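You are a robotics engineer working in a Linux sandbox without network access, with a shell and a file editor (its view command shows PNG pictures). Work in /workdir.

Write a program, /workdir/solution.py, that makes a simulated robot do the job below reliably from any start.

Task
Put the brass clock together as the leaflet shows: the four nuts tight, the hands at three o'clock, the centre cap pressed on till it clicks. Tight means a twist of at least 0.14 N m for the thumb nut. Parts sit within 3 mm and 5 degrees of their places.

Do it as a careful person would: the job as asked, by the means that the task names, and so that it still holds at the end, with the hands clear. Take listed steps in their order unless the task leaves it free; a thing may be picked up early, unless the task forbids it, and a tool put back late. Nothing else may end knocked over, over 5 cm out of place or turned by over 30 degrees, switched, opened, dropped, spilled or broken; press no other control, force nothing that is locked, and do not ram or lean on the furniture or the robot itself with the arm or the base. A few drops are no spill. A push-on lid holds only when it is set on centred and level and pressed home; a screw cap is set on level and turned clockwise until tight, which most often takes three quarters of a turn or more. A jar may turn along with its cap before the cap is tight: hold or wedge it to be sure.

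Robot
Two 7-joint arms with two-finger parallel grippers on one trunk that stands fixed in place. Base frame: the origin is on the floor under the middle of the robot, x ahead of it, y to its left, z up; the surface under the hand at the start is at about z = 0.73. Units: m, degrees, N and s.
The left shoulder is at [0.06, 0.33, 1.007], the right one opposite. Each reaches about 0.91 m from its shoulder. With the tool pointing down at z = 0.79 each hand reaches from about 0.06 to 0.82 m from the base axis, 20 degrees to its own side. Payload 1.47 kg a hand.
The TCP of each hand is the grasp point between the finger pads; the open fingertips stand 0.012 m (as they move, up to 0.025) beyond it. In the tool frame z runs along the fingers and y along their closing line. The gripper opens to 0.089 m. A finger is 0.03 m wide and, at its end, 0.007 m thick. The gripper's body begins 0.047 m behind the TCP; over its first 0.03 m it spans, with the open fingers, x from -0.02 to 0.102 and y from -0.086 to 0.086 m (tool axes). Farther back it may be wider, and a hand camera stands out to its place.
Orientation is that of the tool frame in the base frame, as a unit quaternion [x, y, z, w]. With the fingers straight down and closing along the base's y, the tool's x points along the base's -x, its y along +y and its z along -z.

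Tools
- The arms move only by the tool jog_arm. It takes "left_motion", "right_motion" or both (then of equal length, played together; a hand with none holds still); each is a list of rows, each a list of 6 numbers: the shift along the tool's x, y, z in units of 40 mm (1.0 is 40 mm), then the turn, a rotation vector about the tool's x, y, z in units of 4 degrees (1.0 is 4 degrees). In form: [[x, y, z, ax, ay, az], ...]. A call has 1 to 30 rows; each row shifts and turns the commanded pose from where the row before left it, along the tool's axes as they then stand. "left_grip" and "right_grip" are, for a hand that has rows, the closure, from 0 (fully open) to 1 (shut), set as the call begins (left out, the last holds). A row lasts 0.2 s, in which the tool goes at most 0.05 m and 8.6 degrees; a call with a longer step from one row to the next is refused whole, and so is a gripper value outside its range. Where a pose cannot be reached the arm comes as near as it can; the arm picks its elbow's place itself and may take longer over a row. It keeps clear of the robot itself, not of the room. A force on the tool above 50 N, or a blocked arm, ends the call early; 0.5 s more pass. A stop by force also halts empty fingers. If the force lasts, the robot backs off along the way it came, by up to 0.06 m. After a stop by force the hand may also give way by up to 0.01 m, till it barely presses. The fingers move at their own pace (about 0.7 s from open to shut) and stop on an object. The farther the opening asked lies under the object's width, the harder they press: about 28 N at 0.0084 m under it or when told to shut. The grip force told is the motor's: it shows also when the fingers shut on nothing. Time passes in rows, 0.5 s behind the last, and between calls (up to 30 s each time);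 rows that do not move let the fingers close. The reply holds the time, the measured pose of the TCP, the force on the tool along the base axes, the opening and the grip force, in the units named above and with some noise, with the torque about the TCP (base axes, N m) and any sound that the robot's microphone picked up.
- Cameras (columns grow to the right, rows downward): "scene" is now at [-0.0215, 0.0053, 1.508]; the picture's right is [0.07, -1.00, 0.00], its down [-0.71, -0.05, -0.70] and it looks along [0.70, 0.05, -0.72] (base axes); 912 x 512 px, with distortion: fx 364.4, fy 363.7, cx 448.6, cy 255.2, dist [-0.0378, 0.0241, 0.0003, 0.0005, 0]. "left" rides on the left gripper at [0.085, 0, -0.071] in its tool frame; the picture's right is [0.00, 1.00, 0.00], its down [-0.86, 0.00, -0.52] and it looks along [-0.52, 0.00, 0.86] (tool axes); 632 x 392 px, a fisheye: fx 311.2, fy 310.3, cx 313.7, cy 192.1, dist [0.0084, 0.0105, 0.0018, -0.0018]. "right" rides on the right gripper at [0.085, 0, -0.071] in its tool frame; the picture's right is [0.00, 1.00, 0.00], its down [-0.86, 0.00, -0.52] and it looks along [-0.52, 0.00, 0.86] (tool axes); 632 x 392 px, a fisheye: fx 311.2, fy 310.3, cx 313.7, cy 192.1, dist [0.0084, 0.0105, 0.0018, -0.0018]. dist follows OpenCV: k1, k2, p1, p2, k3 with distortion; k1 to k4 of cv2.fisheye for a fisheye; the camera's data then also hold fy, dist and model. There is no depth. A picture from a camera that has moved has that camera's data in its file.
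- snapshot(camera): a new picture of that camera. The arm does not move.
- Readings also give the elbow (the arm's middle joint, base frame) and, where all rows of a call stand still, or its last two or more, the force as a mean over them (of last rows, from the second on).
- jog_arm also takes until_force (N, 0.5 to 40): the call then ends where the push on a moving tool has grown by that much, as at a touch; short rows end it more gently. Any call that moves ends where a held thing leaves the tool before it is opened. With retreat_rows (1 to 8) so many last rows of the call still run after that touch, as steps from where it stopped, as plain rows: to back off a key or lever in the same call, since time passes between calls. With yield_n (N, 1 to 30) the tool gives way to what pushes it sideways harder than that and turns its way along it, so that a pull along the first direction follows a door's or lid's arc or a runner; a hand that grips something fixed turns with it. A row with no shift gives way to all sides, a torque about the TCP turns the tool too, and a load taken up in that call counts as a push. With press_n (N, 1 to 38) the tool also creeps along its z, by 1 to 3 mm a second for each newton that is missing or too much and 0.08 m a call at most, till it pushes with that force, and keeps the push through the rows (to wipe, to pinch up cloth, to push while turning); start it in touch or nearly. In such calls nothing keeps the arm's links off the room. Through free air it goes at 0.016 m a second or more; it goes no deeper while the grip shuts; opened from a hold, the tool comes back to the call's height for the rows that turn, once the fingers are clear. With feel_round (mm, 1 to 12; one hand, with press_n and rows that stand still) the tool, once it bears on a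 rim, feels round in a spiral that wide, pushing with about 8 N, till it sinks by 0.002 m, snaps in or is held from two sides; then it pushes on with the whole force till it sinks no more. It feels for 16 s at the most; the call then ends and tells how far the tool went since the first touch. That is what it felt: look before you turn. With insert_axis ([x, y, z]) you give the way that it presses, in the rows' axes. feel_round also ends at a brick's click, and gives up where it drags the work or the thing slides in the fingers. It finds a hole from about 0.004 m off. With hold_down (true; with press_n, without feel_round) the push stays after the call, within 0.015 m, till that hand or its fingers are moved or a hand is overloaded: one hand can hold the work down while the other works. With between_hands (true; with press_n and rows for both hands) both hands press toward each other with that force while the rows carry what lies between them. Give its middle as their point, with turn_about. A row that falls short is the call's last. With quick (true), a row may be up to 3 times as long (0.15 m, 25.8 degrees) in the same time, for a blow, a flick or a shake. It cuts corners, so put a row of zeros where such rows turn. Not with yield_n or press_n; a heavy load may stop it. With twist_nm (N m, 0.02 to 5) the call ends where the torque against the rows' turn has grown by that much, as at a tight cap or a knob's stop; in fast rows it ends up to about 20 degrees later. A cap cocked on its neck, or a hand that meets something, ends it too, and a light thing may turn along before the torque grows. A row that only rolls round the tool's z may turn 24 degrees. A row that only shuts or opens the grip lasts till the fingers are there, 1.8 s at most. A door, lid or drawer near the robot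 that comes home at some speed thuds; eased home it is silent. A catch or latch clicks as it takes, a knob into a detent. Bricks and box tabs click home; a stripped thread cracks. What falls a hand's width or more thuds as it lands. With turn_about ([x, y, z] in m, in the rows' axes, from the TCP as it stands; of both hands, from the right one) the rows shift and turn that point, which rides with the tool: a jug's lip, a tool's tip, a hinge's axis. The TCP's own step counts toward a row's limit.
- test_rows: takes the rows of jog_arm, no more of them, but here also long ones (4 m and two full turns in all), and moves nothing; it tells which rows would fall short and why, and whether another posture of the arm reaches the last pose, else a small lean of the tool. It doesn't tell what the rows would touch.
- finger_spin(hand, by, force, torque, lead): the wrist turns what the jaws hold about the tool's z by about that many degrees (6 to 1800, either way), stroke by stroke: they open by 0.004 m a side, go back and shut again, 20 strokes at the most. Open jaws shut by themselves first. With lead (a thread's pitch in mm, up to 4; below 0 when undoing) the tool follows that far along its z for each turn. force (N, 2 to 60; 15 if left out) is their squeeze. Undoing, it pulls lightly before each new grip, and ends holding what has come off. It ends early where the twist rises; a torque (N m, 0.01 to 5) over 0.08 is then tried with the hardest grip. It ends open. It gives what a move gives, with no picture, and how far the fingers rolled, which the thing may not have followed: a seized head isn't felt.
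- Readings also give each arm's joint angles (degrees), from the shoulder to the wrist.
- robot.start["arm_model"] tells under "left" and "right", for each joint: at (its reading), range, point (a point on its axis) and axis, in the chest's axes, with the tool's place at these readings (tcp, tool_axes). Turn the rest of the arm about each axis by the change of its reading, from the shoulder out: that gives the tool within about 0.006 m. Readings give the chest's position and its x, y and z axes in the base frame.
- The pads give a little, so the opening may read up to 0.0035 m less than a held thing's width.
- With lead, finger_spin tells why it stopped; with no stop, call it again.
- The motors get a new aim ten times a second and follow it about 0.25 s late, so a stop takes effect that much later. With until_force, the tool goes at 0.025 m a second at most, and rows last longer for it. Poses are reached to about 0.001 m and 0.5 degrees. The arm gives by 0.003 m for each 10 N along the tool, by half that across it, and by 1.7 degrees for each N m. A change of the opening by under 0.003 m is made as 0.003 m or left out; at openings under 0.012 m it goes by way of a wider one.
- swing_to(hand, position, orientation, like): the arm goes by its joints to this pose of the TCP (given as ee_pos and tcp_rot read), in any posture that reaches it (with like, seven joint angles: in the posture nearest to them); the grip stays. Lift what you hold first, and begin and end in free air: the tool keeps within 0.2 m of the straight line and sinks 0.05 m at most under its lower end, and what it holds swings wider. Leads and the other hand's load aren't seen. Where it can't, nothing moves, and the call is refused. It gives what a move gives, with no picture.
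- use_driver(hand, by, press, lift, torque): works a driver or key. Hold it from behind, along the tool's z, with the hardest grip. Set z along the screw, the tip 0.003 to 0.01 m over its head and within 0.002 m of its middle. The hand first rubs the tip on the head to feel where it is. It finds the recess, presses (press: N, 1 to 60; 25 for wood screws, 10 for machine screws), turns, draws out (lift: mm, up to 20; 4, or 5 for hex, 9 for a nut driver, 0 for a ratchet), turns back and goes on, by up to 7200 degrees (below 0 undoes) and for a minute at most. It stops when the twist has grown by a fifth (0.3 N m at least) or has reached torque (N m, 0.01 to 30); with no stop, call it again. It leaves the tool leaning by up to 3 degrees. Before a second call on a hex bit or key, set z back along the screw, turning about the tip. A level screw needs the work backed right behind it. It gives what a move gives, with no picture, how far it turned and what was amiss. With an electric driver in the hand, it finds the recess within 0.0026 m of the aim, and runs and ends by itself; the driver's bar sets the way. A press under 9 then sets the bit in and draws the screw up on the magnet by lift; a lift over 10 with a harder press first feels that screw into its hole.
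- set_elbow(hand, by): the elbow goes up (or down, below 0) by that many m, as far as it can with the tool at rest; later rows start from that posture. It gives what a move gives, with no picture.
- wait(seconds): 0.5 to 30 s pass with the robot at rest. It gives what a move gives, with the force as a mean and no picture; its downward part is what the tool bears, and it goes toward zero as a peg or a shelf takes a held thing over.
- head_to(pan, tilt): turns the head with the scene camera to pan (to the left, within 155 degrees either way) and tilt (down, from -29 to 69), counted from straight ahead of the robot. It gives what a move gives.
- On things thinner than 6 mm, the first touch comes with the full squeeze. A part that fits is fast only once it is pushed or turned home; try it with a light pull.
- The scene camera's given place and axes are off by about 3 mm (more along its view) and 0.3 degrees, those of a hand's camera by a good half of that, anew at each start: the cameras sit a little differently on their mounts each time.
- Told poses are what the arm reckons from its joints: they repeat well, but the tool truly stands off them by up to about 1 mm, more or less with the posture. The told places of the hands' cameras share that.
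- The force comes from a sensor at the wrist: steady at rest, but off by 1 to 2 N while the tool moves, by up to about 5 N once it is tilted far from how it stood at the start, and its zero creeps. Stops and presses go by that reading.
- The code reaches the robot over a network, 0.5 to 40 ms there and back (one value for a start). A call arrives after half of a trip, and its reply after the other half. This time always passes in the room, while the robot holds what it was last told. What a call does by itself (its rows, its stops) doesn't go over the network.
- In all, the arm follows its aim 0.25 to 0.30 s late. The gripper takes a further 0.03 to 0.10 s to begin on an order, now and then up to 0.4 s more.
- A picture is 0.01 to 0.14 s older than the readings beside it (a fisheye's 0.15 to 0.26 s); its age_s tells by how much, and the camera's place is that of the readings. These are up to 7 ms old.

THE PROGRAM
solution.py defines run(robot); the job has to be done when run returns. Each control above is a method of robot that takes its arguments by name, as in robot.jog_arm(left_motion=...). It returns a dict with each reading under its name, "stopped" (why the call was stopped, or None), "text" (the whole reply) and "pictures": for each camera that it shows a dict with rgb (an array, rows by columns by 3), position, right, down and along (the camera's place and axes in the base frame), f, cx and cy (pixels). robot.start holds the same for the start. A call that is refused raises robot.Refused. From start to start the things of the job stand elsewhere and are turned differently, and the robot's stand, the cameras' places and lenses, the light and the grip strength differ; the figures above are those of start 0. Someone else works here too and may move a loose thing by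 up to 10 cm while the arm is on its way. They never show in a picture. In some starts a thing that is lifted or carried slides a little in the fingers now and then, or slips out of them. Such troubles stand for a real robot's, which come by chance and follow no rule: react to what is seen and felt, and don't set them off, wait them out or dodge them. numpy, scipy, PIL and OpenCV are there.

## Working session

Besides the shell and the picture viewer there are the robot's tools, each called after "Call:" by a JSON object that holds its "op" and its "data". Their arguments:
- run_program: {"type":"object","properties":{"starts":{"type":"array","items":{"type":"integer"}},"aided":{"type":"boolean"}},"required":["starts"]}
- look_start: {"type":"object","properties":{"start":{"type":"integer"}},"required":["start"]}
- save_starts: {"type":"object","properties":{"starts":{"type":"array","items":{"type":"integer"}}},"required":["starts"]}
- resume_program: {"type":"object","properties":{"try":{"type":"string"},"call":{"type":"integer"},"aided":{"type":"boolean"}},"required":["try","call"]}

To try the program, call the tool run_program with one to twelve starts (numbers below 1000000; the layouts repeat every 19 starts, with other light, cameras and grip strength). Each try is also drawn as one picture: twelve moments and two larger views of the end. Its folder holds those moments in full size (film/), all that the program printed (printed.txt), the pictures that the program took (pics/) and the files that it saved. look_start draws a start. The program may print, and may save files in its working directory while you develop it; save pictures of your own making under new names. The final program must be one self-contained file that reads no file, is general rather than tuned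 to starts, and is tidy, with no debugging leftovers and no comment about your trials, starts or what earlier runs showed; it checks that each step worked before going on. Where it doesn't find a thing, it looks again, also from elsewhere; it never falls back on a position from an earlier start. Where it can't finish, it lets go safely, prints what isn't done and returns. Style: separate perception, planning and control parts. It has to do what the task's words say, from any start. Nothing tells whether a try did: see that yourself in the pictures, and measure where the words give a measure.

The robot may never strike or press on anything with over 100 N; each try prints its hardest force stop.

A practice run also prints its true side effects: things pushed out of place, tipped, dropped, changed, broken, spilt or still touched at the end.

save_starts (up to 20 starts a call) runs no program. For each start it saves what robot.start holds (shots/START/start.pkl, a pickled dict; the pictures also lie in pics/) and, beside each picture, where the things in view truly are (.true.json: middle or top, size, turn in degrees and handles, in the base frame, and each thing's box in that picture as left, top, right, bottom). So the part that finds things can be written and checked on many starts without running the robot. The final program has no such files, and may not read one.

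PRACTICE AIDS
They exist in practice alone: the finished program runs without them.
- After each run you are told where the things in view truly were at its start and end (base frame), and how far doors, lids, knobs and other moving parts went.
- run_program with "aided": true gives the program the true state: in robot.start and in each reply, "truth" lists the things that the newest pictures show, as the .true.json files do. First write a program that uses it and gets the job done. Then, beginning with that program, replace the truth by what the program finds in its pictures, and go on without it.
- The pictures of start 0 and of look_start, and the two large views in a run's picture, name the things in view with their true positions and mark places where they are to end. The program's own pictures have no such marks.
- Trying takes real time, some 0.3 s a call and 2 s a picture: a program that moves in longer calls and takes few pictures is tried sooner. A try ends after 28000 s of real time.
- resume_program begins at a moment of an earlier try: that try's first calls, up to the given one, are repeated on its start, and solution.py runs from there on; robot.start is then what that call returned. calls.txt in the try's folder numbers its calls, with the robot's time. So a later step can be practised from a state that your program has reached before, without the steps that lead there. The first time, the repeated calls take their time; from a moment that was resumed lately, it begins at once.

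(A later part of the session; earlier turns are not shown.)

View /workdir/pics/a.png

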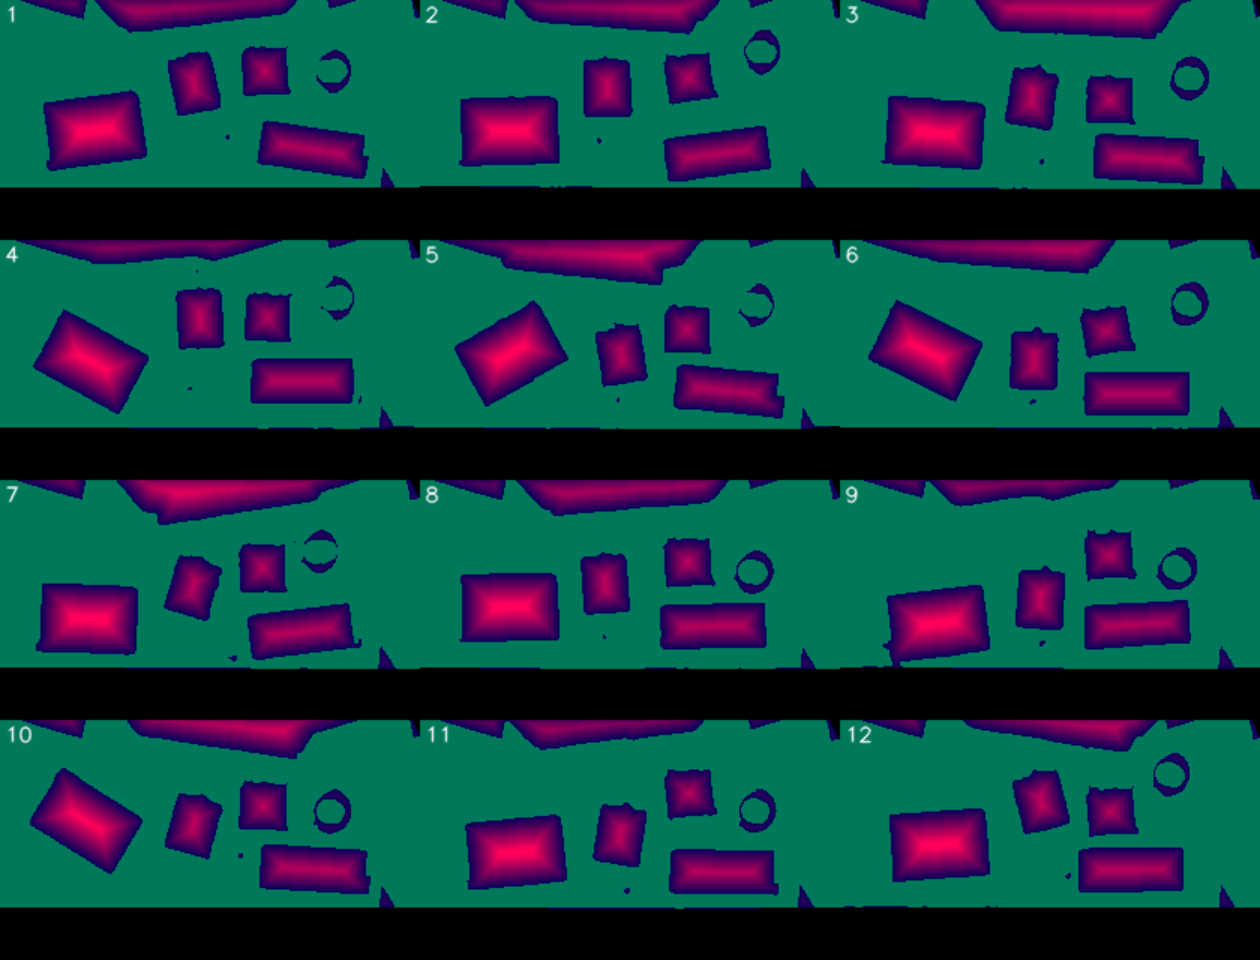

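```bash
cd /workdir; wc -l dev/src/*.py dev/*.py; cat dev/src/a_geometry.py dev/src/b_shapes.py dev/src/c_kit.py
```

```text
   140 dev/src/a_geometry.py
   170 dev/src/b_shapes.py
   205 dev/src/c_kit.py
   361 dev/src/d_perception.py
   224 dev/src/e_planning.py
   159 dev/src/f_control.py
   484 dev/src/g_job.py
    54 dev/base.py
    16 dev/build.py
    66 dev/devaid.py
    11 dev/e1.py
    28 dev/e2.py
    35 dev/e3.py
    17 dev/e4.py
    22 dev/e5.py
    15 dev/e6.py
     4 dev/ed.py
    61 dev/geo.py
    44 dev/kin.py
    25 dev/leaf.py
    85 dev/lib.py
    29 dev/meas.py
    18 dev/v.py
    32 dev/x1.py
     5 dev/x2.py
     9 dev/x3.py
  2319 total
"""Assembles the brass skeleton clock.

Lengths are in mm and angles in degrees, save where the robot is spoken to.
A pose is a 4 x 4 matrix.  The file has these parts: geometry, models of the
kit and the gripper, perception, planning, control, and the job itself.
"""
import re
from dataclasses import dataclass
from functools import partial

import cv2
import numpy as np
from scipy import fft
from scipy.optimize import least_squares
from scipy.spatial import cKDTree
from scipy.spatial.transform import Rotation


# =============================================================================
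# Geometry
# =============================================================================

UP = np.array([0.0, 0.0, 1.0])


def frame(axes, origin):
    pose = np.eye(4)
    pose[:3, :3], pose[:3, 3] = axes, origin
    return pose


def turn(vector):
    """The rotation matrix of a rotation vector in degrees."""
    return Rotation.from_rotvec(np.radians(vector)).as_matrix()


def turn_vector(axes):
    return np.degrees(Rotation.from_matrix(axes[:3, :3]).as_rotvec())


def upright(x, y, z, yaw=0.0):
    return frame(turn([0, 0, yaw]), [x, y, z])


def shifted(pose, by):
    return frame(pose[:3, :3], pose[:3, 3] + by)


def at_height(pose, z):
    return shifted(pose, UP * (z - pose[2, 3]))


def nudged(pose, step, about):
    """The pose after a shift and turn (six numbers) in the frame `about`."""
    return about @ frame(turn(step[3:]), step[:3]) @ inverse(about) @ pose


def squared_up(pose):
    """The pose without the skew that rounding leaves in its axes."""
    return frame(Rotation.from_matrix(pose[:3, :3]).as_matrix(), pose[:3, 3])


def inverse(pose):
    return frame(pose[:3, :3].T, -pose[:3, :3].T @ pose[:3, 3])


def apply(pose, points):
    return np.asarray(points, float) @ pose[:3, :3].T + pose[:3, 3]


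def yaw_of(pose):
    return float(np.degrees(np.arctan2(pose[1, 0] - pose[0, 1], pose[0, 0] + pose[1, 1])))


def tilt_of(pose):
    return float(np.degrees(np.arccos(np.clip(pose[2, 2], -1, 1))))


def heading(angle):
    return np.array([np.cos(np.radians(angle)), np.sin(np.radians(angle)), 0.0])


def bearing(vector):
    return float(np.degrees(np.arctan2(vector[1], vector[0])))


def wrap(angle):
    return (angle + 180.0) % 360.0 - 180.0


def norm(vectors):
    return np.linalg.norm(vectors, axis=-1)


def gap(a, b):
    """The level distance between two poses."""
    return float(norm(a[:2, 3] - b[:2, 3]))


# Flat figures, as functions that give the signed distance from their outline.

def disc(x, y, radius):
    return lambda p: np.hypot(p[..., 0] - x, p[..., 1] - y) - radius


def ring(inner, outer):
    return lambda p: np.abs(np.hypot(p[..., 0], p[..., 1]) - (inner + outer) / 2) - (outer - inner) / 2


def oblong(x, y, half_x, half_y, corner=0.0):
    def distance(p):
        q = np.abs(p[..., :2] - [x, y]) - [half_x - corner, half_y - corner]
        return norm(np.maximum(q, 0)) + np.minimum(q.max(-1), 0) - corner
    return distance


def bar(start, end, width):
    start, span = np.array(start, float), np.subtract(end, start)

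    def distance(p):
        q = p[..., :2] - start
        return norm(q - np.clip(q @ span / (span @ span), 0, 1)[..., None] * span) - width / 2
    return distance


def kite(x, back, front, half_width):
    def distance(p):
        return np.max([(side * (p[..., 0] - x) * half_width + (np.abs(p[..., 1]) - half_width) * length)
                       / np.hypot(length, half_width) for side, length in ((-1, back), (1, front))], axis=0)
    return distance


def union(*figures):
    return lambda p: np.min([figure(p) for figure in figures], axis=0)


def cut(figure, *holes):
    return lambda p: np.maximum(figure(p), -union(*holes)(p))


# =============================================================================
# Shapes: solids whose edges are looked for in pictures and kept clear of
# =============================================================================

STEP, GOLD_LINE, DARK_LINE = 0, 1, -1


@dataclass
class Edges:
    """Points on a shape's edges, the edges' directions, and their kinds."""
    points: np.ndarray
    along: np.ndarray
    kind: np.ndarray

    @staticmethod
    def of(points, along, kind=STEP):
        return Edges(points, np.broadcast_to(along, points.shape), np.full(len(points), kind))

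    @staticmethod
    def joined(pieces):
        pieces = list(pieces) + [Edges.of(np.zeros((0, 3)), UP)]
        return Edges(*(np.concatenate([getattr(piece, name) for piece in pieces])
                       for name in ("points", "along", "kind")))

    def only(self, keep):
        return Edges(self.points[keep], self.along[keep], self.kind[keep])

    def placed(self, pose):
        return Edges(apply(pose, self.points), self.along @ pose[:3, :3].T, self.kind)


def circle(x, y, z, radius):
    """Points on a level circle, and the outward directions there."""
    count = int(np.clip(4 * radius, 14, 72))
    angles = np.arange(count) * 2 * np.pi / count
    outward = np.c_[np.cos(angles), np.sin(angles), np.zeros(count)]
    return [x, y, z] + radius * outward, outward


def sight_line(points, eye, low, high):
    """Where the lines from the points to the eye enter and leave a layer, and which cross it."""
    span = eye - points
    rise = np.where(np.abs(span[:, 2]) < 1e-6, 1e-6, span[:, 2])
    shares = np.sort(np.clip(np.c_[low - points[:, 2], high - points[:, 2]] / rise[:, None], 0, 1))
    enter, leave = (points + shares[:, [i]] * span for i in (0, 1))
    return enter, leave, np.abs(leave[:, 2] - enter[:, 2]) > 0.3


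class Drawing:
    """Lines on a face that looks up."""

    def __init__(self, lines):
        self.lines, self.cloud = lines, np.zeros((0, 3))

    def edges(self, eye):
        return self.lines.only(self.lines.points[:, 2] < eye[2])

    def hides(self, points, eye, margin):
        return np.zeros(len(points), bool)


def round_mark(radius, z, x=0.0, y=0.0, kind=STEP):
    points, outward = circle(x, y, z, radius)
    return Drawing(Edges.of(points, np.cross(UP, outward), kind))


def stroke(start, end, count):
    span = np.subtract(end, start)
    return Edges.of(start + (np.arange(count)[:, None] + 0.5) / count * span, span / norm(span), DARK_LINE)


class Prism:
    """An upright solid.  `show` names its edges that pictures show well."""

    def __init__(self, rim, outward, low, high, show):
        self.rim, self.outward, self.low, self.high, self.show = rim, outward, low, high, show

    def edges(self, eye):
        facing = np.sum((eye - self.rim) * self.outward, axis=1) > 0
        pieces = []
        for name, z, open_to_eye in (("top", self.high, eye[2] > self.high), ("foot", self.low, eye[2] < self.low)):
            line = Edges.of(self.rim + z * UP, np.cross(UP, self.outward))
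            if name in self.show:
                pieces.append(line.only(facing | open_to_eye))
            elif "outline" in self.show:
                pieces.append(line.only(facing != open_to_eye))
        return Edges.joined(pieces)


class Rod(Prism):
    def __init__(self, radius, low, high, x=0.0, y=0.0, show="top sides"):
        super().__init__(*circle(x, y, 0.0, radius), low, high, show)
        self.radius, self.centre = radius, np.array([x, y, 0.0])
        wall = self.rim[::2] if radius > 3.5 else self.rim[::4]
        lid = [self.centre + (wall - self.centre) * share for share in np.arange(0, 1, 4 / radius)]
        self.cloud = np.concatenate([wall + z * UP for z in np.linspace(low, high, int((high - low) / 5) + 2)]
                                    + [layer + high * UP for layer in lid])

    def edges(self, eye):
        pieces = [super().edges(eye)]
        away = norm((eye - self.centre)[:2])
        if "sides" in self.show and away > 3 * self.radius:
            heights = np.arange(self.low + 1.5, self.high - 1.0, 2.0)[:, None] * UP
            for side in (-1, 1):
                outward = heading(bearing(eye - self.centre) + side * np.degrees(np.arccos(self.radius / away)))
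                pieces.append(Edges.of(self.centre + self.radius * outward + heights, -side * UP))
        return Edges.joined(pieces)

    def hides(self, points, eye, margin):
        enter, leave, crosses = sight_line(points, eye, self.low, self.high)
        start, span = (enter - self.centre)[:, :2], (leave - enter)[:, :2]
        share = np.clip(-np.sum(start * span, 1) / np.maximum(np.sum(span * span, 1), 1e-9), 0, 1)
        return crosses & (norm(start + share[:, None] * span) < self.radius + margin)


class Slab(Prism):
    """A flat figure with a thickness; `size` bounds the figure."""

    def __init__(self, figure, size, low, high, show="outline", spacing=3.0):
        self.figure = figure
        ticks = np.arange(-size, size, 0.25)
        inside = figure(np.stack(np.meshgrid(ticks, ticks), -1)) < 0
        chains = cv2.findContours(inside.astype(np.uint8), cv2.RETR_LIST, cv2.CHAIN_APPROX_NONE)[0]
        rim = np.concatenate([ticks[chain[::int(np.clip(len(chain) / 12, 1, spacing / 0.28)), 0]] for chain in chains])
        for _ in range(2):
            slope = np.stack([figure(rim + step) - figure(rim - step) for step in 0.4 * np.eye(2)], 1) / 0.8
            outward = slope / np.maximum(norm(slope), 1e-6)[:, None]
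            rim = rim - figure(rim)[:, None] * outward
        smooth = norm(slope) > 0.97
        super().__init__(np.pad(rim[smooth], ((0, 0), (0, 1))), np.pad(outward[smooth], ((0, 0), (0, 1))), low, high, show)
        face = np.stack(np.meshgrid(ticks[::20], ticks[::20], [0.0]), -1).reshape(-1, 3)
        self.cloud = np.concatenate([self.rim + low * UP, self.rim + high * UP, face[figure(face) < 0] + high * UP])

    def hides(self, points, eye, margin):
        enter, leave, crosses = sight_line(points, eye, self.low, self.high)
        hidden = np.zeros(len(points), bool)
        if crosses.any():
            probes = enter[crosses] + np.linspace(0, 1, 5)[:, None, None] * (leave - enter)[crosses]
            hidden[crosses] = self.figure(probes).min(0) < margin
        return hidden


class Shape:
    def __init__(self, *solids):
        self.solids = solids
        self.cloud = np.concatenate([solid.cloud for solid in solids])
        self.radius, self.top = norm(self.cloud[:, :2]).max(), self.cloud[:, 2].max()

    def edges(self, eye):
        """The edges that an eye sees; both are in the shape's own frame."""
        edges = Edges.joined(solid.edges(eye) for solid in self.solids)
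        return edges.only(~self.hides(edges.points, eye, -0.2))

    def hides(self, points, eye, margin):
        return np.any([solid.hides(points, eye, margin) for solid in self.solids], axis=0)


class Placed:
    """A shape at a pose, as a solid of a larger shape."""

    def __init__(self, shape, pose):
        self.shape, self.pose, self.cloud = shape, pose, apply(pose, shape.cloud)

    def edges(self, eye):
        return self.shape.edges(apply(inverse(self.pose), eye)).placed(self.pose)

    def hides(self, points, eye, margin):
        return self.shape.hides(apply(inverse(self.pose), points), apply(inverse(self.pose), eye), margin)


# =============================================================================
# The kit.  The clock's frame: on the back plate's face at the centre pin,
# x toward twelve o'clock.  A part's frame: under its middle.
# =============================================================================

TABLE_Z = 730.0
TRAY_HEIGHT, BACK_HEIGHT, STAND_HEIGHT = 14.0, 16.0, 18.0

BARREL_PIN, MEDIUM_PIN, ESCAPE_PIN, ANCHOR_PIN = (-30.9, 17.55), (12.4, -29.9), (33.6, -9.6), (42.9, 22.0)
WHEEL_PINS = (BARREL_PIN, MEDIUM_PIN, ESCAPE_PIN, ANCHOR_PIN)
STUDS = ((62.0, 58.0), (62.0, -58.0), (-62.0, 58.0), (-62.0, -58.0))
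DIAL_FEET = ((44.6, 4.0), (-15.2, 41.6), (-15.2, -41.4))
PIN_TIP, STUD_TIP, CENTRE_SHOULDER, CENTRE_TIP = 48.0, 56.0, 82.0, 90.0
THREAD_LENGTH, THREAD_PITCH = 6.4, 1.0

BACK_PLATE = Shape(
    Slab(union(oblong(0, 0, 75, 70, 10), disc(72.5, 0, 17)), 95, -6, 0, "top", 4.0),
    *(round_mark(radius, 0, *pin, kind=GOLD_LINE)
      for radius, pin in ((29.7, BARREL_PIN), (26.7, (0, 0)), (23.8, MEDIUM_PIN), (17.2, ESCAPE_PIN))),
    Rod(2.75, 0, CENTRE_SHOULDER, show="sides"), Rod(1.4, CENTRE_SHOULDER, CENTRE_TIP),
    *(Rod(2.05, 0, PIN_TIP - 3, *pin, show="sides") for pin in WHEEL_PINS),
    *(solid for stud in STUDS for solid in (Rod(2.65, 0, 47, *stud, show="sides"), Rod(2.9, 47, 53, *stud, show=""),
                                            Rod(2.1, 53, STUD_TIP, *stud, show="top"))))


def arbor(bore, *solids, bare_from):
    """A wheel on its steel tube."""
    return Shape(Rod(4.5, 0, bare_from, show=""), Rod(4.5, bare_from, 45), round_mark(bore, 45), *solids)


def numerals(z):
    """The dial's hour ticks and the strokes of its numerals."""
    letters = {"I": [(0, 0)], "V": [(-2, 0), (2, 0)], "X": [(-2, 2), (2, -2)]}
    lines = []
    for hour, word in enumerate("XII I II III IIII V VI VII VIII IX X XI".split()):
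        widths = np.array([2.45 if letter == "I" else 4.5 for letter in word])
        middles = np.cumsum(widths) - widths / 2 - widths.sum() / 2
        strokes = [stroke([50.2, 0, z], [52.6, 0, z], 2)]
        strokes += [stroke([48.1, -middle - top, z], [38.6, -middle - foot, z], 4)
                    for letter, middle in zip(word, middles) for top, foot in letters[letter]]
        lines.append(Edges.joined(strokes).placed(upright(0, 0, 0, -30 * hour)))
    return Drawing(Edges.joined(lines))


def clock_hand(blade, length):
    return Shape(Rod(6.9, 0, 8, show="top foot"), round_mark(3.0, 8), Slab(blade, length + 3, 0.7, 2, spacing=1.5))


BARREL = arbor(2.3, Rod(29.15, 4.6, 7.6, show="outline"), Rod(24, 7.6, 19.4, show="top"), bare_from=19.4)
LARGE_WHEEL = arbor(3.1, Slab(ring(21.3, 26.1), 30, 22, 25), Rod(7, 22, 25, show=""), bare_from=25)
MEDIUM_WHEEL = arbor(2.3, Slab(ring(18.35, 23.3), 30, 28.5, 31.4), Rod(7, 28.5, 31.4, show=""), bare_from=31.4)
ESCAPE_WHEEL = arbor(2.3, Slab(ring(11.4, 17.3), 22, 7, 10.4), Rod(6, 28, 33, show=""), bare_from=33)
ANCHOR = arbor(2.3, Slab(union(disc(0, 0, 6.5), disc(-12.1, 0, 5.8),
                               *(bar((3, 0), (11.1, 14.55 * side), 4.3) for side in (-1, 1)),
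                               *(bar((11.1, 14.55 * side), (21.7, 19.5 * side), 4.3) for side in (-1, 1))),
                         30, 7, 11, spacing=1.5), bare_from=11)
HOUR_WHEEL = Shape(Rod(15.1, 2, 4.7, show="outline"), Rod(6, 0, 16), round_mark(3.1, 16))
PILLAR = Shape(Rod(8, 0, 3.5, show="outline"), Rod(5, 3.5, 42.5, show=""), Rod(7.1, 18, 28, show="sides"),
               Rod(8, 42.5, 46, show="top"), round_mark(3.1, 46))
NUT = Shape(Rod(6, 0, 2.9, show=""), Rod(10.3, 2.9, 12.5, show="top foot"), round_mark(3.1, 12.5))
HOUR_HAND = clock_hand(union(bar((0, 0), (25, 0), 2.5), kite(27.4, 5.4, 9.8, 4.85)), 38)
MINUTE_HAND = clock_hand(bar((0, 0), (48.4, 0), 2.1), 50)
BLADE_WIDTHS = {"hour hand": 9.7, "minute hand": 2.1}
CAP = Shape(Rod(6.9, 0, 11, show="top foot sides"))
CAP_HEIGHT = 13.0

FRONT_PLATE = Shape(
    Slab(cut(union(ring(38.7, 49.9), disc(0, 0, 11.05), disc(76, 0, 11.9), bar((45, 0), (76, 0), 9.5),
                   *(union(disc(x, y, 10.9), bar((0, 0), (x, y), 11.05), bar((0, 0), (x / 2, y / 2), 11.9))
                     for x, y in STUDS),
                   *(disc(*pin, 8.6) for pin in WHEEL_PINS), disc(26, -24, 10)),
             disc(0, 0, 3.4), *(disc(*stud, 3.2) for stud in STUDS), *(disc(*pin, 2.65) for pin in WHEEL_PINS),
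             *(disc(*foot, 2.2) for foot in DIAL_FEET)),
         95, 0.3, 3),
    Rod(6.3, 3, 8, -16, -15, show=""))
DIAL = Shape(Slab(ring(34.8, 54.3), 60, 15.9, 17.5), numerals(17.5), *(Rod(2.5, 0, 15.9, *foot, show="") for foot in DIAL_FEET))

WHEEL_TRAY = Shape(Slab(oblong(0, 0, 85, 125), 130, -TRAY_HEIGHT, 0, "top", 5.0))
FITTINGS_TRAY = Shape(Slab(oblong(0, 0, 55, 135), 140, -TRAY_HEIGHT, 0, "top", 5.0))
STAND = Shape(Slab(oblong(0, 0, 55, 60), 65, -STAND_HEIGHT, -8, "", 5.0))


@dataclass
class Grip:
    """Where the jaws may take a part, in its frame."""
    width: float
    height: float                 # of the middle of the band that is held
    depth: float                  # of the fingers' lowest corner under that
    spots: tuple = tuple((0.0, 0.0, yaw) for yaw in range(-180, 180, 15))
    leans: tuple = (0, 6, 12, 18, 24, 30)
    deepening: float = 0.0        # more depth for each degree of lean


@dataclass(eq=False)
class Thing:
    """Something on the bench.  It rides on its carrier: a tray, the clock, an arm, or None for the table."""
    name: str
    shape: Shape
    carrier: object = None
    place: np.ndarray = None      # its pose in the carrier's frame
    keyed: bool = False           # whether its turn about the upright matters
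    grip: Grip = None
    seat: np.ndarray = None       # its pose in the finished clock
    gates: tuple = ()             # heights over the seat at which it meets a pin's end or a hole
    play: float = 0.5             # how far off its seat it still goes on
    arm_length: float = 0.0       # how far from its middle its holes or feet lie

    @property
    def pose(self):
        return self.place if self.carrier is None else self.carrier.pose @ self.place

    def put(self, pose, carrier=None):
        self.carrier, self.place = carrier, squared_up(pose if carrier is None else inverse(carrier.pose) @ pose)


class Bench:
    """What is known of the things on the table."""

    def __init__(self):
        def loose(name, shape, height, **more):
            return Thing(name, shape, None, upright(0, 0, TABLE_Z + height), **more)

        def wheel(name, shape, slot, pin, band, gates=(PIN_TIP,)):
            return Thing(name, shape, self.wheel_tray, upright(*slot, 0), False, Grip(9, *band), upright(*pin, 0), gates)

        def hand(name, shape, y, height, yaw):
            return Thing(name, shape, self.fittings_tray, upright(-6.5, y, 0), True,
                         Grip(14, 5, 3.2, ((0, 0, 0), (0, 0, 180))), upright(0, 0, height, yaw), on_centre(height))

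        def on_centre(height):
            return CENTRE_TIP - height, CENTRE_SHOULDER - height

        self.wheel_tray = loose("wheel tray", WHEEL_TRAY, TRAY_HEIGHT, keyed=True)
        self.fittings_tray = loose("fittings tray", FITTINGS_TRAY, TRAY_HEIGHT, keyed=True)
        self.stand = loose("stand", STAND, STAND_HEIGHT, keyed=True)
        self.clock = loose("back plate", BACK_PLATE, BACK_HEIGHT, keyed=True, grip=Grip(5, 70, 12))
        self.anchor = Thing("anchor", ANCHOR, self.wheel_tray, upright(-48.5, 87, 0, -90), True, Grip(9, 35, 10),
                            upright(*ANCHOR_PIN, 0, bearing(np.subtract(ESCAPE_PIN, ANCHOR_PIN))), (PIN_TIP,))
        self.wheels = [self.anchor,
                       wheel("escape wheel", ESCAPE_WHEEL, (-48.5, 0.3), ESCAPE_PIN, (40, 5)),
                       wheel("barrel", BARREL, (44, 90), BARREL_PIN, (34, 11)),
                       wheel("large wheel", LARGE_WHEEL, (44, -5), (0, 0), (36, 8.5), on_centre(0)),
                       wheel("medium wheel", MEDIUM_WHEEL, (44, -90), MEDIUM_PIN, (39.5, 6))]
        self.pillars = [Thing(f"pillar {i + 1}", PILLAR, self.fittings_tray, upright(28, 112.5 - 45 * i, 0), False,
                              Grip(15.4, 38, 14), upright(*stud, 0), (STUD_TIP, 49)) for i, stud in enumerate(STUDS)]
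        spoke = bearing(STUDS[0])
        self.front = loose("front plate", FRONT_PLATE, STAND_HEIGHT, keyed=True,
                           grip=Grip(11.6, 1.5, 4.5, ((*16.8 * heading(spoke)[:2], spoke),), (25, 29, 33)),
                           seat=upright(0, 0, 46), gates=(*on_centre(46), STUD_TIP - 46, 6, PIN_TIP - 46),
                           play=0.7, arm_length=85)
        self.nuts = [Thing(f"nut {i + 1}", NUT, self.fittings_tray, upright(-30, 112.5 - 45 * i, 0), False,
                           Grip(22, 8.3, 4, leans=(0,)), upright(*stud, 49), (THREAD_LENGTH + 2, THREAD_LENGTH))
                     for i, stud in enumerate(STUDS)]
        rim = tuple((*43.2 * heading(at)[:2], at + side) for at in range(0, 360, 15) for side in (-90, 90))
        self.dial = loose("dial", DIAL, 0, keyed=True, grip=Grip(21.4, 16.7, 4.5, rim, deepening=0.16),
                          seat=upright(0, 0, 44.5), gates=(4.5,), arm_length=44)
        self.hour_wheel = Thing("hour wheel", HOUR_WHEEL, self.wheel_tray, upright(-48.5, -79.5, 0), False,
                                Grip(12, 11.5, 4.8), upright(0, 0, 49), on_centre(49))
        self.hands = [hand("hour hand", HOUR_HAND, -71, 65, -90), hand("minute hand", MINUTE_HAND, -112, 73, 0)]
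        self.cap = loose("cap", CAP, 0, grip=Grip(14, 6.5, 4), seat=upright(0, 0, 81), gates=on_centre(81)[:1])
        self.parts = [*self.wheels, *self.pillars, self.front, *self.nuts, self.dial, self.hour_wheel,
                      *self.hands, self.cap]
        self.things = [self.wheel_tray, self.fittings_tray, self.clock, self.stand, *self.parts]
        self.table = None

    def riders(self, carrier):
        return [thing for thing in self.things if thing.carrier is carrier]

    def surroundings(self, thing):
        """(shape, pose) of the things that may hide a piece of this one."""
        return self.near(thing.pose[:3, 3], thing.shape.radius + 40, but=[thing, thing.carrier, self.stand])

    def near(self, point, radius, but=()):
        """(shape, pose) of the things that come within the radius of the point, seen from above."""
        return [(thing.shape, thing.pose) for thing in self.things
                if thing not in but and norm(thing.pose[:2, 3] - point[:2]) < radius + thing.shape.radius]


# -----------------------------------------------------------------------------
# The gripper, in the tool's frame
# -----------------------------------------------------------------------------

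FULL_OPENING = 88.9
PAD_WIDTH = 30.0


def fingertip(opening):
    """How far the fingertips stand beyond the TCP."""
    return float(np.interp(opening, [0, 10, 16, 22, 31, 44.5, 65, 89], [24.5, 25.4, 25.4, 25.2, 24.9, 23.9, 20.3, 12.5]))


def gripper_boxes(opening):
    """Boxes, as rows of lowest and highest corner, that hold the gripper."""
    inner, tip = opening / 2, fingertip(opening)
    finger = [[[-15, inner, tip - 40], [15, inner + 7, tip]],
              [[-8, inner + 7, tip - 40], [8, inner + 13, tip - 9]],
              [[-14, inner + 3, tip - 54], [14, inner + 20, tip - 38]],
              [[-14, min(inner + 4, 22), -47], [14, inner + 20, tip - 54]],
              [[-8, inner + 20, tip - 62], [8, inner + 34, tip - 46]],
              [[-8, inner + 20, -78], [8, min(inner + 54, 87), tip - 55]]]
    mirrored = [[[x0, -y1, z0], [x1, -y0, z1]] for (x0, y0, z0), (x1, y1, z1) in finger]
    body = [[[-22, -54, -75], [26, 54, -46]], [[-58, -54, -200], [36, 54, -72]], [[60, -25, -120], [103, 25, -56]]]
    return np.array(finger + mirrored + body, float)
```

```bash
cd /workdir; cat dev/src/d_perception.py
```

```text
# =============================================================================
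# Perception
# =============================================================================

BENCH_MIDDLE, BENCH_RADIUS = np.array([700.0, 20.0]), 560.0


def told_pose(picture):
    axes = Rotation.from_matrix(np.c_[picture["right"], picture["down"], picture["along"]]).as_matrix()
    return frame(axes, 1000 * np.array(picture["position"]))


class View:
    """A hand camera's picture.  `mount` is the camera's told pose on the tool; `fix` corrects it."""

    def __init__(self, picture, tool, mount, fix, opening):
        self.tool, self.told, self.fix, self.opening = tool, tool @ mount, fix, opening
        self.rgb, self.load = picture["rgb"], None
        self.focal = np.array([picture["f"], picture["fy"]])
        self.middle = np.array([picture["cx"], picture["cy"]])
        self.distortion = np.r_[np.array(picture["dist"])[::-1], 1.0]
        self.boxes = gripper_boxes(opening)[:12]
        self.smooth = cv2.GaussianBlur(self.rgb.astype(np.float32), (0, 0), 0.6)
        self.smooth *= 110 / max(np.percentile(self.smooth[::4, ::4].mean(2), 75), 20)
        red, green, blue = cv2.split(np.log(self.smooth + 12))
        self.cues = cv2.merge([(red + green + blue) / 3, 1.5 * (red - green), red - blue])

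    @property
    def pose(self):
        return self.told @ self.fix

    @property
    def eye(self):
        return self.pose[:3, 3]

    def project(self, points):
        local = apply(inverse(self.pose), points)
        off_axis = np.maximum(norm(local[..., :2]), 1e-9)
        angle = np.arctan2(off_axis, local[..., 2])
        scale = angle * np.polyval(self.distortion, angle ** 2) / off_axis
        return local[..., :2] * scale[..., None] * self.focal + self.middle

    def shows(self, points, margin=0.8):
        """Which points lie in the picture and not behind the hand's own fingers."""
        pixels = self.project(points)
        inside = np.all((pixels > 5) & (pixels < np.array(self.rgb.shape[1::-1]) - 6), axis=-1)
        inside &= norm(pixels - self.middle) < 325
        eye = apply(inverse(self.tool), self.eye)
        span = apply(inverse(self.tool), points) - eye
        span = np.where(np.abs(span) < 1e-6, 1e-6, span)
        for low, high in self.boxes:
            first, second = (low - margin - eye) / span, (high + margin - eye) / span
            enter, leave = np.minimum(first, second).max(-1), np.maximum(first, second).min(-1)
            inside &= (enter > leave) | (enter > 1)
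        return inside


def sample(image, pixels):
    pixels = pixels.astype(np.float32)
    return cv2.remap(image, pixels[..., 0], pixels[..., 1], cv2.INTER_CUBIC, borderMode=cv2.BORDER_REPLICATE)


def visible_edges(view, shape, pose, others=()):
    """The shape's edges that the view shows, past the fingers and the other (shape, pose) pairs."""
    edges = shape.edges(apply(inverse(pose), view.eye)).placed(pose)
    edges = edges.only(view.shows(edges.points))
    if view.load is not None and view.load[0] is not shape:
        others = [*others, (view.load[0], view.tool @ view.load[1])]
    for other, other_pose in others:
        back = inverse(other_pose)
        edges = edges.only(~other.hides(apply(back, edges.points), apply(back, view.eye), 1.2))
    return edges


@dataclass
class Matches:
    """For each model point: its edge's normal in the picture and how far along it a real edge lies."""
    pixels: np.ndarray
    normal: np.ndarray
    offset: np.ndarray
    strength: np.ndarray
    found: np.ndarray


def match_edges(view, edges, reach):
    pixels = view.project(edges.points)
    along = view.project(edges.points + 0.1 * edges.along) - pixels
    along /= np.maximum(norm(along), 1e-9)[:, None]
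    normal = np.c_[along[:, 1], -along[:, 0]]
    if not len(pixels):
        return Matches(pixels, normal, np.zeros(0), np.zeros(0), np.zeros(0, bool))
    steps = np.arange(-reach - 2, reach + 2.01, 0.25)
    line = pixels[:, None] + steps[:, None] * normal[:, None]
    profile = sum(sample(view.smooth, line + side * along[:, None]) for side in (-0.9, 0, 0.9)) / 3
    change = norm(profile[:, 9:-3] - profile[:, 3:-9])
    gold = profile[..., 0] + profile[..., 1] - profile[..., 2]
    ridge = 2 * gold[:, 6:-6] - gold[:, :-12] - gold[:, 12:]
    response, steps = np.where(edges.kind[:, None] == STEP, change, edges.kind[:, None] * ridge), steps[6:-6]
    before, peak, after = response[:, :-2], response[:, 1:-1], response[:, 2:]
    nearness = np.exp(-0.5 * (steps[1:-1] / (0.7 * reach)) ** 2)
    merit = np.where((peak >= before) & (peak > after), np.sqrt(np.maximum(peak, 0)) * nearness, 0)
    pick = np.arange(len(pixels)), merit.argmax(1)
    bend = np.minimum(before[pick] - 2 * peak[pick] + after[pick], -1e-6)
    offset = steps[1:-1][pick[1]] + 0.125 * np.clip((before[pick] - after[pick]) / bend, -1, 1)
    return Matches(pixels, normal, offset, peak[pick], (merit[pick] > 0) & (peak[pick] > 7))


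@dataclass
class Fit:
    """A pose, the share of the model's visible edges that the pictures bear out, and their number."""
    pose: np.ndarray
    support: float
    count: int


def support_of(shape, pose, views, others=()):
    matches = [match_edges(view, visible_edges(view, shape, pose, others), 2.0) for view in views]
    good = np.concatenate([m.found & (np.abs(m.offset) < 0.9) for m in matches])
    return Fit(pose, float(good.mean()) if len(good) else 0.0, len(good))


def edge_weights(matches, reach):
    return (matches.found * np.clip(matches.strength / 30, 0.2, 1)
            / (1 + (matches.offset / (0.6 * reach - 0.4)) ** 2) ** 2)


def refine(shape, pose, views, freedom, others=(), about=None, reaches=(4, 2.5, 1.5)):
    """Fits the shape's edges to the views.

    `freedom` tells how far (three shifts, three turns, in the frame `about`)
    the true pose is likely to lie from the given one.
    """
    prior = squared_up(pose)
    about = prior if about is None else squared_up(about)
    step, stiffness = np.zeros(6), np.diag(1 / np.maximum(freedom, 1e-3) ** 2)
    for reach in reaches:
        pose, seen = nudged(prior, step, about), []
        probes = [nudged(prior, step + probe, about) for probe in 0.01 * np.eye(6)]
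        for view in views:
            own = visible_edges(view, shape, pose, others).placed(inverse(pose))
            pixels = view.project(apply(pose, own.points))
            seen.append((view, own, np.stack([view.project(apply(probe, own.points)) - pixels for probe in probes], 1) / 0.01))
        for _ in range(5):
            normal_matrix, pull = stiffness.copy(), -stiffness @ step
            for view, own, motion in seen:
                matches = match_edges(view, own.placed(nudged(prior, step, about)), reach)
                slopes, weights = np.sum(motion * matches.normal[:, None], 2), edge_weights(matches, reach) / 0.7 ** 2
                normal_matrix += slopes.T @ (weights[:, None] * slopes)
                pull += slopes.T @ (weights * matches.offset)
            change = np.linalg.solve(normal_matrix, pull)
            step = step + change
            if np.abs(change).max() < 0.015 * reach:
                break
    return support_of(shape, nudged(prior, step, about), views, others)


def direction_map(views, centre, z, ticks):
    """The pictures' edges as they would lie on a level plane: doubled direction, strength up to 1."""
    points = np.stack(np.meshgrid(centre[0] + ticks, centre[1] + ticks, [z], indexing="ij"), -1)[:, :, 0]
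    cell = ticks[1] - ticks[0]
    total, weights = np.zeros(points.shape[:2], np.complex64), np.full(points.shape[:2], 1e-9, np.float32)
    for view in views:
        distance = norm(points[::4, ::4] - view.eye)
        weight = view.shows(points[::4, ::4], 2.0) * (200 / distance) ** 4
        if not weight.any():
            continue
        blur = max(0.5, 0.5 * cell * view.focal[0] / distance.min())
        cues = sample(cv2.GaussianBlur(view.cues, (0, 0), blur), view.project(points))
        cues = cv2.GaussianBlur(cues, (0, 0), 0.7)
        slope = np.gradient(cues, axis=0) + 1j * np.gradient(cues, axis=1)
        direction = (slope * slope).sum(2)
        weight = cv2.resize(weight.astype(np.float32), total.shape)
        total += weight * direction / (np.abs(direction) + 0.035 ** 2)
        weights += weight
    return total / weights


def search(shapes, views, centre, span, yaws=(0.0,), cell=1.0, allowed=None):
    """Slides and turns upright shapes, given as (shape, pose) pairs about `centre`, over the pictures.

    Gives the best pose of the group and its score, from 0 to 1.
    """
    eye = min((view.eye for view in views), key=lambda eye: norm(eye - centre))
    pieces = []
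    for yaw in yaws:
        placed = [(shape, upright(*centre, yaw) @ pose) for shape, pose in shapes]
        edges = Edges.joined(shape.edges(apply(inverse(pose), eye)).placed(pose) for shape, pose in placed)
        pieces.append(edges.only((np.abs(edges.along[:, 2]) < 0.5) & (edges.kind == STEP)))
    radius = int(max(norm(edges.points[:, :2] - centre[:2]).max() for edges in pieces) / cell) + 3
    half = int(span / cell) + 1
    size = cv2.getOptimalDFTSize(2 * (radius + half) + 1)
    ticks = (np.arange(size) - radius - half) * cell
    shifts = np.stack(np.meshgrid(*[ticks[radius:radius + 2 * half + 1]] * 2, [0.0], indexing="ij"), -1)[:, :, 0]
    barred = norm(shifts) > span + cell
    if allowed is not None:
        barred |= ~allowed(centre + shifts)
    spectra, best = {}, (upright(*centre), -1.0)
    for yaw, edges in zip(yaws, pieces):
        cells = np.round((edges.points[:, :2] - centre[:2]) / cell).astype(int) + radius
        wanted = -(edges.along[:, 0] + 1j * edges.along[:, 1]) ** 2
        levels, product = np.round(edges.points[:, 2]), 0
        for level in np.unique(levels):
            if level not in spectra:
                spectra[level] = fft.fft2(direction_map(views, centre, level, ticks))
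            stencil = np.zeros((size, size), np.complex64)
            np.add.at(stencil, tuple(cells[levels == level].T), wanted[levels == level])
            product = product + spectra[level] * np.conj(fft.fft2(stencil))
        scores = np.where(barred, -1, fft.ifft2(product).real[:2 * half + 1, :2 * half + 1] / len(levels))
        peak = np.unravel_index(scores.argmax(), scores.shape)
        if scores[peak] > best[1]:
            best = upright(*(centre + shifts[peak]), yaw), float(scores[peak])
    return best


def calibrate(views, shape, pose):
    """The correction of the camera's told pose that makes several views of one level thing agree."""
    def unpack(values):
        return frame(turn(values[3:6]), values[:3]), upright(*values[6:])

    def errors(values):
        fix, pose = unpack(values)
        misses = [values[:3] / 1.5, values[3:6] / 0.2, [(values[8] - height) / 0.1]]
        for view, own, matches in seen:
            view.fix = fix
            moved = np.sum((view.project(apply(pose, own)) - matches.pixels) * matches.normal, 1)
            misses.append((moved - matches.offset) * np.sqrt(edge_weights(matches, reach)) / 0.7)
        return np.concatenate(misses)

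    height = pose[2, 3]
    values = np.r_[np.zeros(6), pose[:3, 3], yaw_of(pose)]
    for reach in (5, 4, 3, 2, 1.5, 1.5):
        fix, pose = unpack(values)
        seen = []
        for view in views:
            view.fix = fix
            edges = visible_edges(view, shape, pose)
            seen.append((view, apply(inverse(pose), edges.points), match_edges(view, edges, reach)))
        values = least_squares(errors, values, diff_step=None, x_scale=1.0, max_nfev=4).x
    fix, pose = unpack(values)
    for view in views:
        view.fix = fix
    return fix, support_of(shape, pose, views)


def read_dial(view, pose):
    """The dial's pose, turned till its numerals lie on the dark strokes in the picture."""
    light = view.cues[..., 0]
    darkness = np.clip(cv2.morphologyEx(light, cv2.MORPH_BLACKHAT, np.ones((5, 5))), 0, 0.5)
    strokes = DIAL.edges(1e4 * UP)
    poses = [pose @ upright(0, 0, 0, yaw) for yaw in np.arange(0, 360, 0.75)]
    points = np.array([apply(turned, strokes.points[strokes.kind == DARK_LINE]) for turned in poses])
    seen = view.shows(points)
    return poses[np.argmax((sample(darkness, view.project(points)) * seen).sum(1) / (seen.sum(1) + 1))]


def level_freedom(thing, height=0.7):
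    return np.array([4, 4, height, 0, 0, 4 * thing.keyed])


def sight(thing, view, span, others=(), allowed=None):
    """Looks in one close view for an upright thing near where it is thought to be."""
    expected = thing.pose
    unmoved = refine(thing.shape, expected, [view], level_freedom(thing, 0.3), others)
    cell = max(0.5, span / 60, thing.shape.radius / 90)
    yaws = [yaw_of(expected)]
    if thing.keyed and thing.shape is not DIAL:
        step = np.degrees(1.5 * cell / thing.shape.radius)
        yaws = yaws + np.arange(-1, 1.001, 1 / np.ceil(min(span, 60) / step)) * min(span, 60)
    pose, _ = search([(thing.shape, np.eye(4))], [view], expected[:3, 3], span, yaws, cell, allowed)
    if thing.shape is DIAL:
        pose = read_dial(view, refine(DIAL, pose, [view], [4, 4, 0.3, 0, 0, 0], others).pose)
    moved = refine(thing.shape, pose, [view], level_freedom(thing, 0.3), others)
    return moved if moved.support > unmoved.support + 0.05 else unmoved


def sight_turn(part, view, others):
    """Measures the turn of a part that sits on its pin."""
    fits = [refine(part.shape, part.pose @ upright(0, 0, 0, yaw), [view], [0.4, 0.4, 0.4, 0, 0, 4], others, reaches=(3, 1.5))
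            for yaw in sorted(range(-48, 49, 4), key=abs)]
    return max(fits, key=lambda fit: round(fit.support, 1))


def sight_in_jaws(part, view, reference):
    """The pose of a held part, which may have slid or swung between the pads."""
    def fit_from(x, z, swing):
        start = nudged(expected, [x, 0, z, 0, swing, 0], pads)
        return refine(part.shape, start, [view], [1.5, 0.3, 1.5, 0.5, 3, 0.5 * part.keyed], about=pads, reaches=(3, 1.5))

    pads, expected = view.tool @ upright(0, 0, 18), view.tool @ part.place
    best = fit_from(0, 0, 0)
    if best.support < 0.8 * reference:
        for fit in (fit_from(x, z, swing) for x in (0, -4, 4) for z in (0, 3, 6, -3) for swing in (0, -8, 8)):
            best = fit if fit.support > best.support + 0.1 else best
    change = inverse(pads) @ best.pose @ inverse(expected) @ pads
    unmoved = support_of(part.shape, expected, [view])
    note("  hold", "%.2f" % best.support, "unmoved %.2f ref %.2f" % (unmoved.support, reference), best.count, change[:3, 3], turn_vector(change))  #dev
    slid = norm(change[:3, 3]) > 1.3 or norm(turn_vector(change)) * min(part.shape.radius + part.shape.top, 90) > 120
    return best if slid and best.support > unmoved.support + 0.1 else unmoved


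def locate(thing, riders, views, allowed):
    """Looks for a loose thing all over the table."""
    cell = 3.0 if thing.shape.radius > 40 else 1.0
    by_outline = thing.keyed and thing.shape is not DIAL
    yaws = np.arange(-180, 180, np.degrees(1.7 * cell / thing.shape.radius)) if by_outline else [0.0]
    centre = np.array([*BENCH_MIDDLE, thing.pose[2, 3]])
    pose, _ = search([(thing.shape, np.eye(4))], views, centre, BENCH_RADIUS, yaws, cell, allowed)
    view = min(views, key=lambda view: norm(view.eye - pose[:3, 3]))
    if thing.shape is DIAL:
        pose = read_dial(view, refine(DIAL, pose, [view], [4, 4, 0.3, 0, 0, 0]).pose)
    best, best_merit = None, -1.0
    for yaw in (0, 90, 180, 270) if by_outline else (0,):
        turned = pose @ upright(0, 0, 0, yaw)
        others = [(rider.shape, turned @ rider.place) for rider in riders]
        fit = refine(thing.shape, turned, [view], level_freedom(thing, 0.3), others, reaches=(6, 3, 2))
        loads = [refine(rider.shape, fit.pose @ rider.place, [view], [1.5, 1.5, 0, 0, 0, 0], reaches=(2.5,)).support
                 for rider in riders]
        merit = fit.support + sum(loads) / max(len(loads), 1)
        if merit > best_merit:
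            best, best_merit = fit, merit
    return best


class TableTop:
    """The table as the views show it, by its tint."""
    CELL = 4.0

    def __init__(self, views):
        ticks = np.arange(-BENCH_RADIUS, BENCH_RADIUS, self.CELL)
        points = np.stack(np.meshgrid(BENCH_MIDDLE[0] + ticks, BENCH_MIDDLE[1] + ticks, [TABLE_Z], indexing="ij"), -1)[:, :, 0]
        middle = norm((points[..., :2] - BENCH_MIDDLE) / [170, 500]) < 1
        bare = np.zeros(middle.shape, np.uint8)
        for view in views:
            seen = view.shows(points, 3.0)
            redness = sample(cv2.GaussianBlur(view.cues[..., 1], (0, 0), 1.5), view.project(points))
            green, wood = np.percentile(redness[seen & middle], [25, 85])
            bare |= seen & (redness < green + 0.28 * (wood - green))
        bare = cv2.morphologyEx(bare, cv2.MORPH_OPEN, np.ones((3, 3)))
        outline = max(cv2.findContours(bare, cv2.RETR_EXTERNAL, cv2.CHAIN_APPROX_SIMPLE)[0], key=cv2.contourArea)
        top = cv2.fillConvexPoly(np.zeros_like(bare), cv2.convexHull(outline), 1)
        self.maps = [cv2.distanceTransform(np.pad(area, 1), cv2.DIST_L2, 5)[1:-1, 1:-1] * self.CELL
                     for area in (top, top & bare, top & ~bare)]

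    def look_up(self, which, points):
        cells = np.round((points[..., :2] - BENCH_MIDDLE + BENCH_RADIUS) / self.CELL).astype(int)
        cells = np.clip(cells, 0, len(self.maps[which]) - 1)
        return self.maps[which][cells[..., 0], cells[..., 1]]

    def from_edge(self, points):
        """How far the points lie inside the table's edge."""
        return self.look_up(0, points)

    def room(self, points):
        """How far round the points the table is bare."""
        return self.look_up(1, points)

    def cover(self, points):
        """How far round the points the table is covered."""
        return self.look_up(2, points)
```

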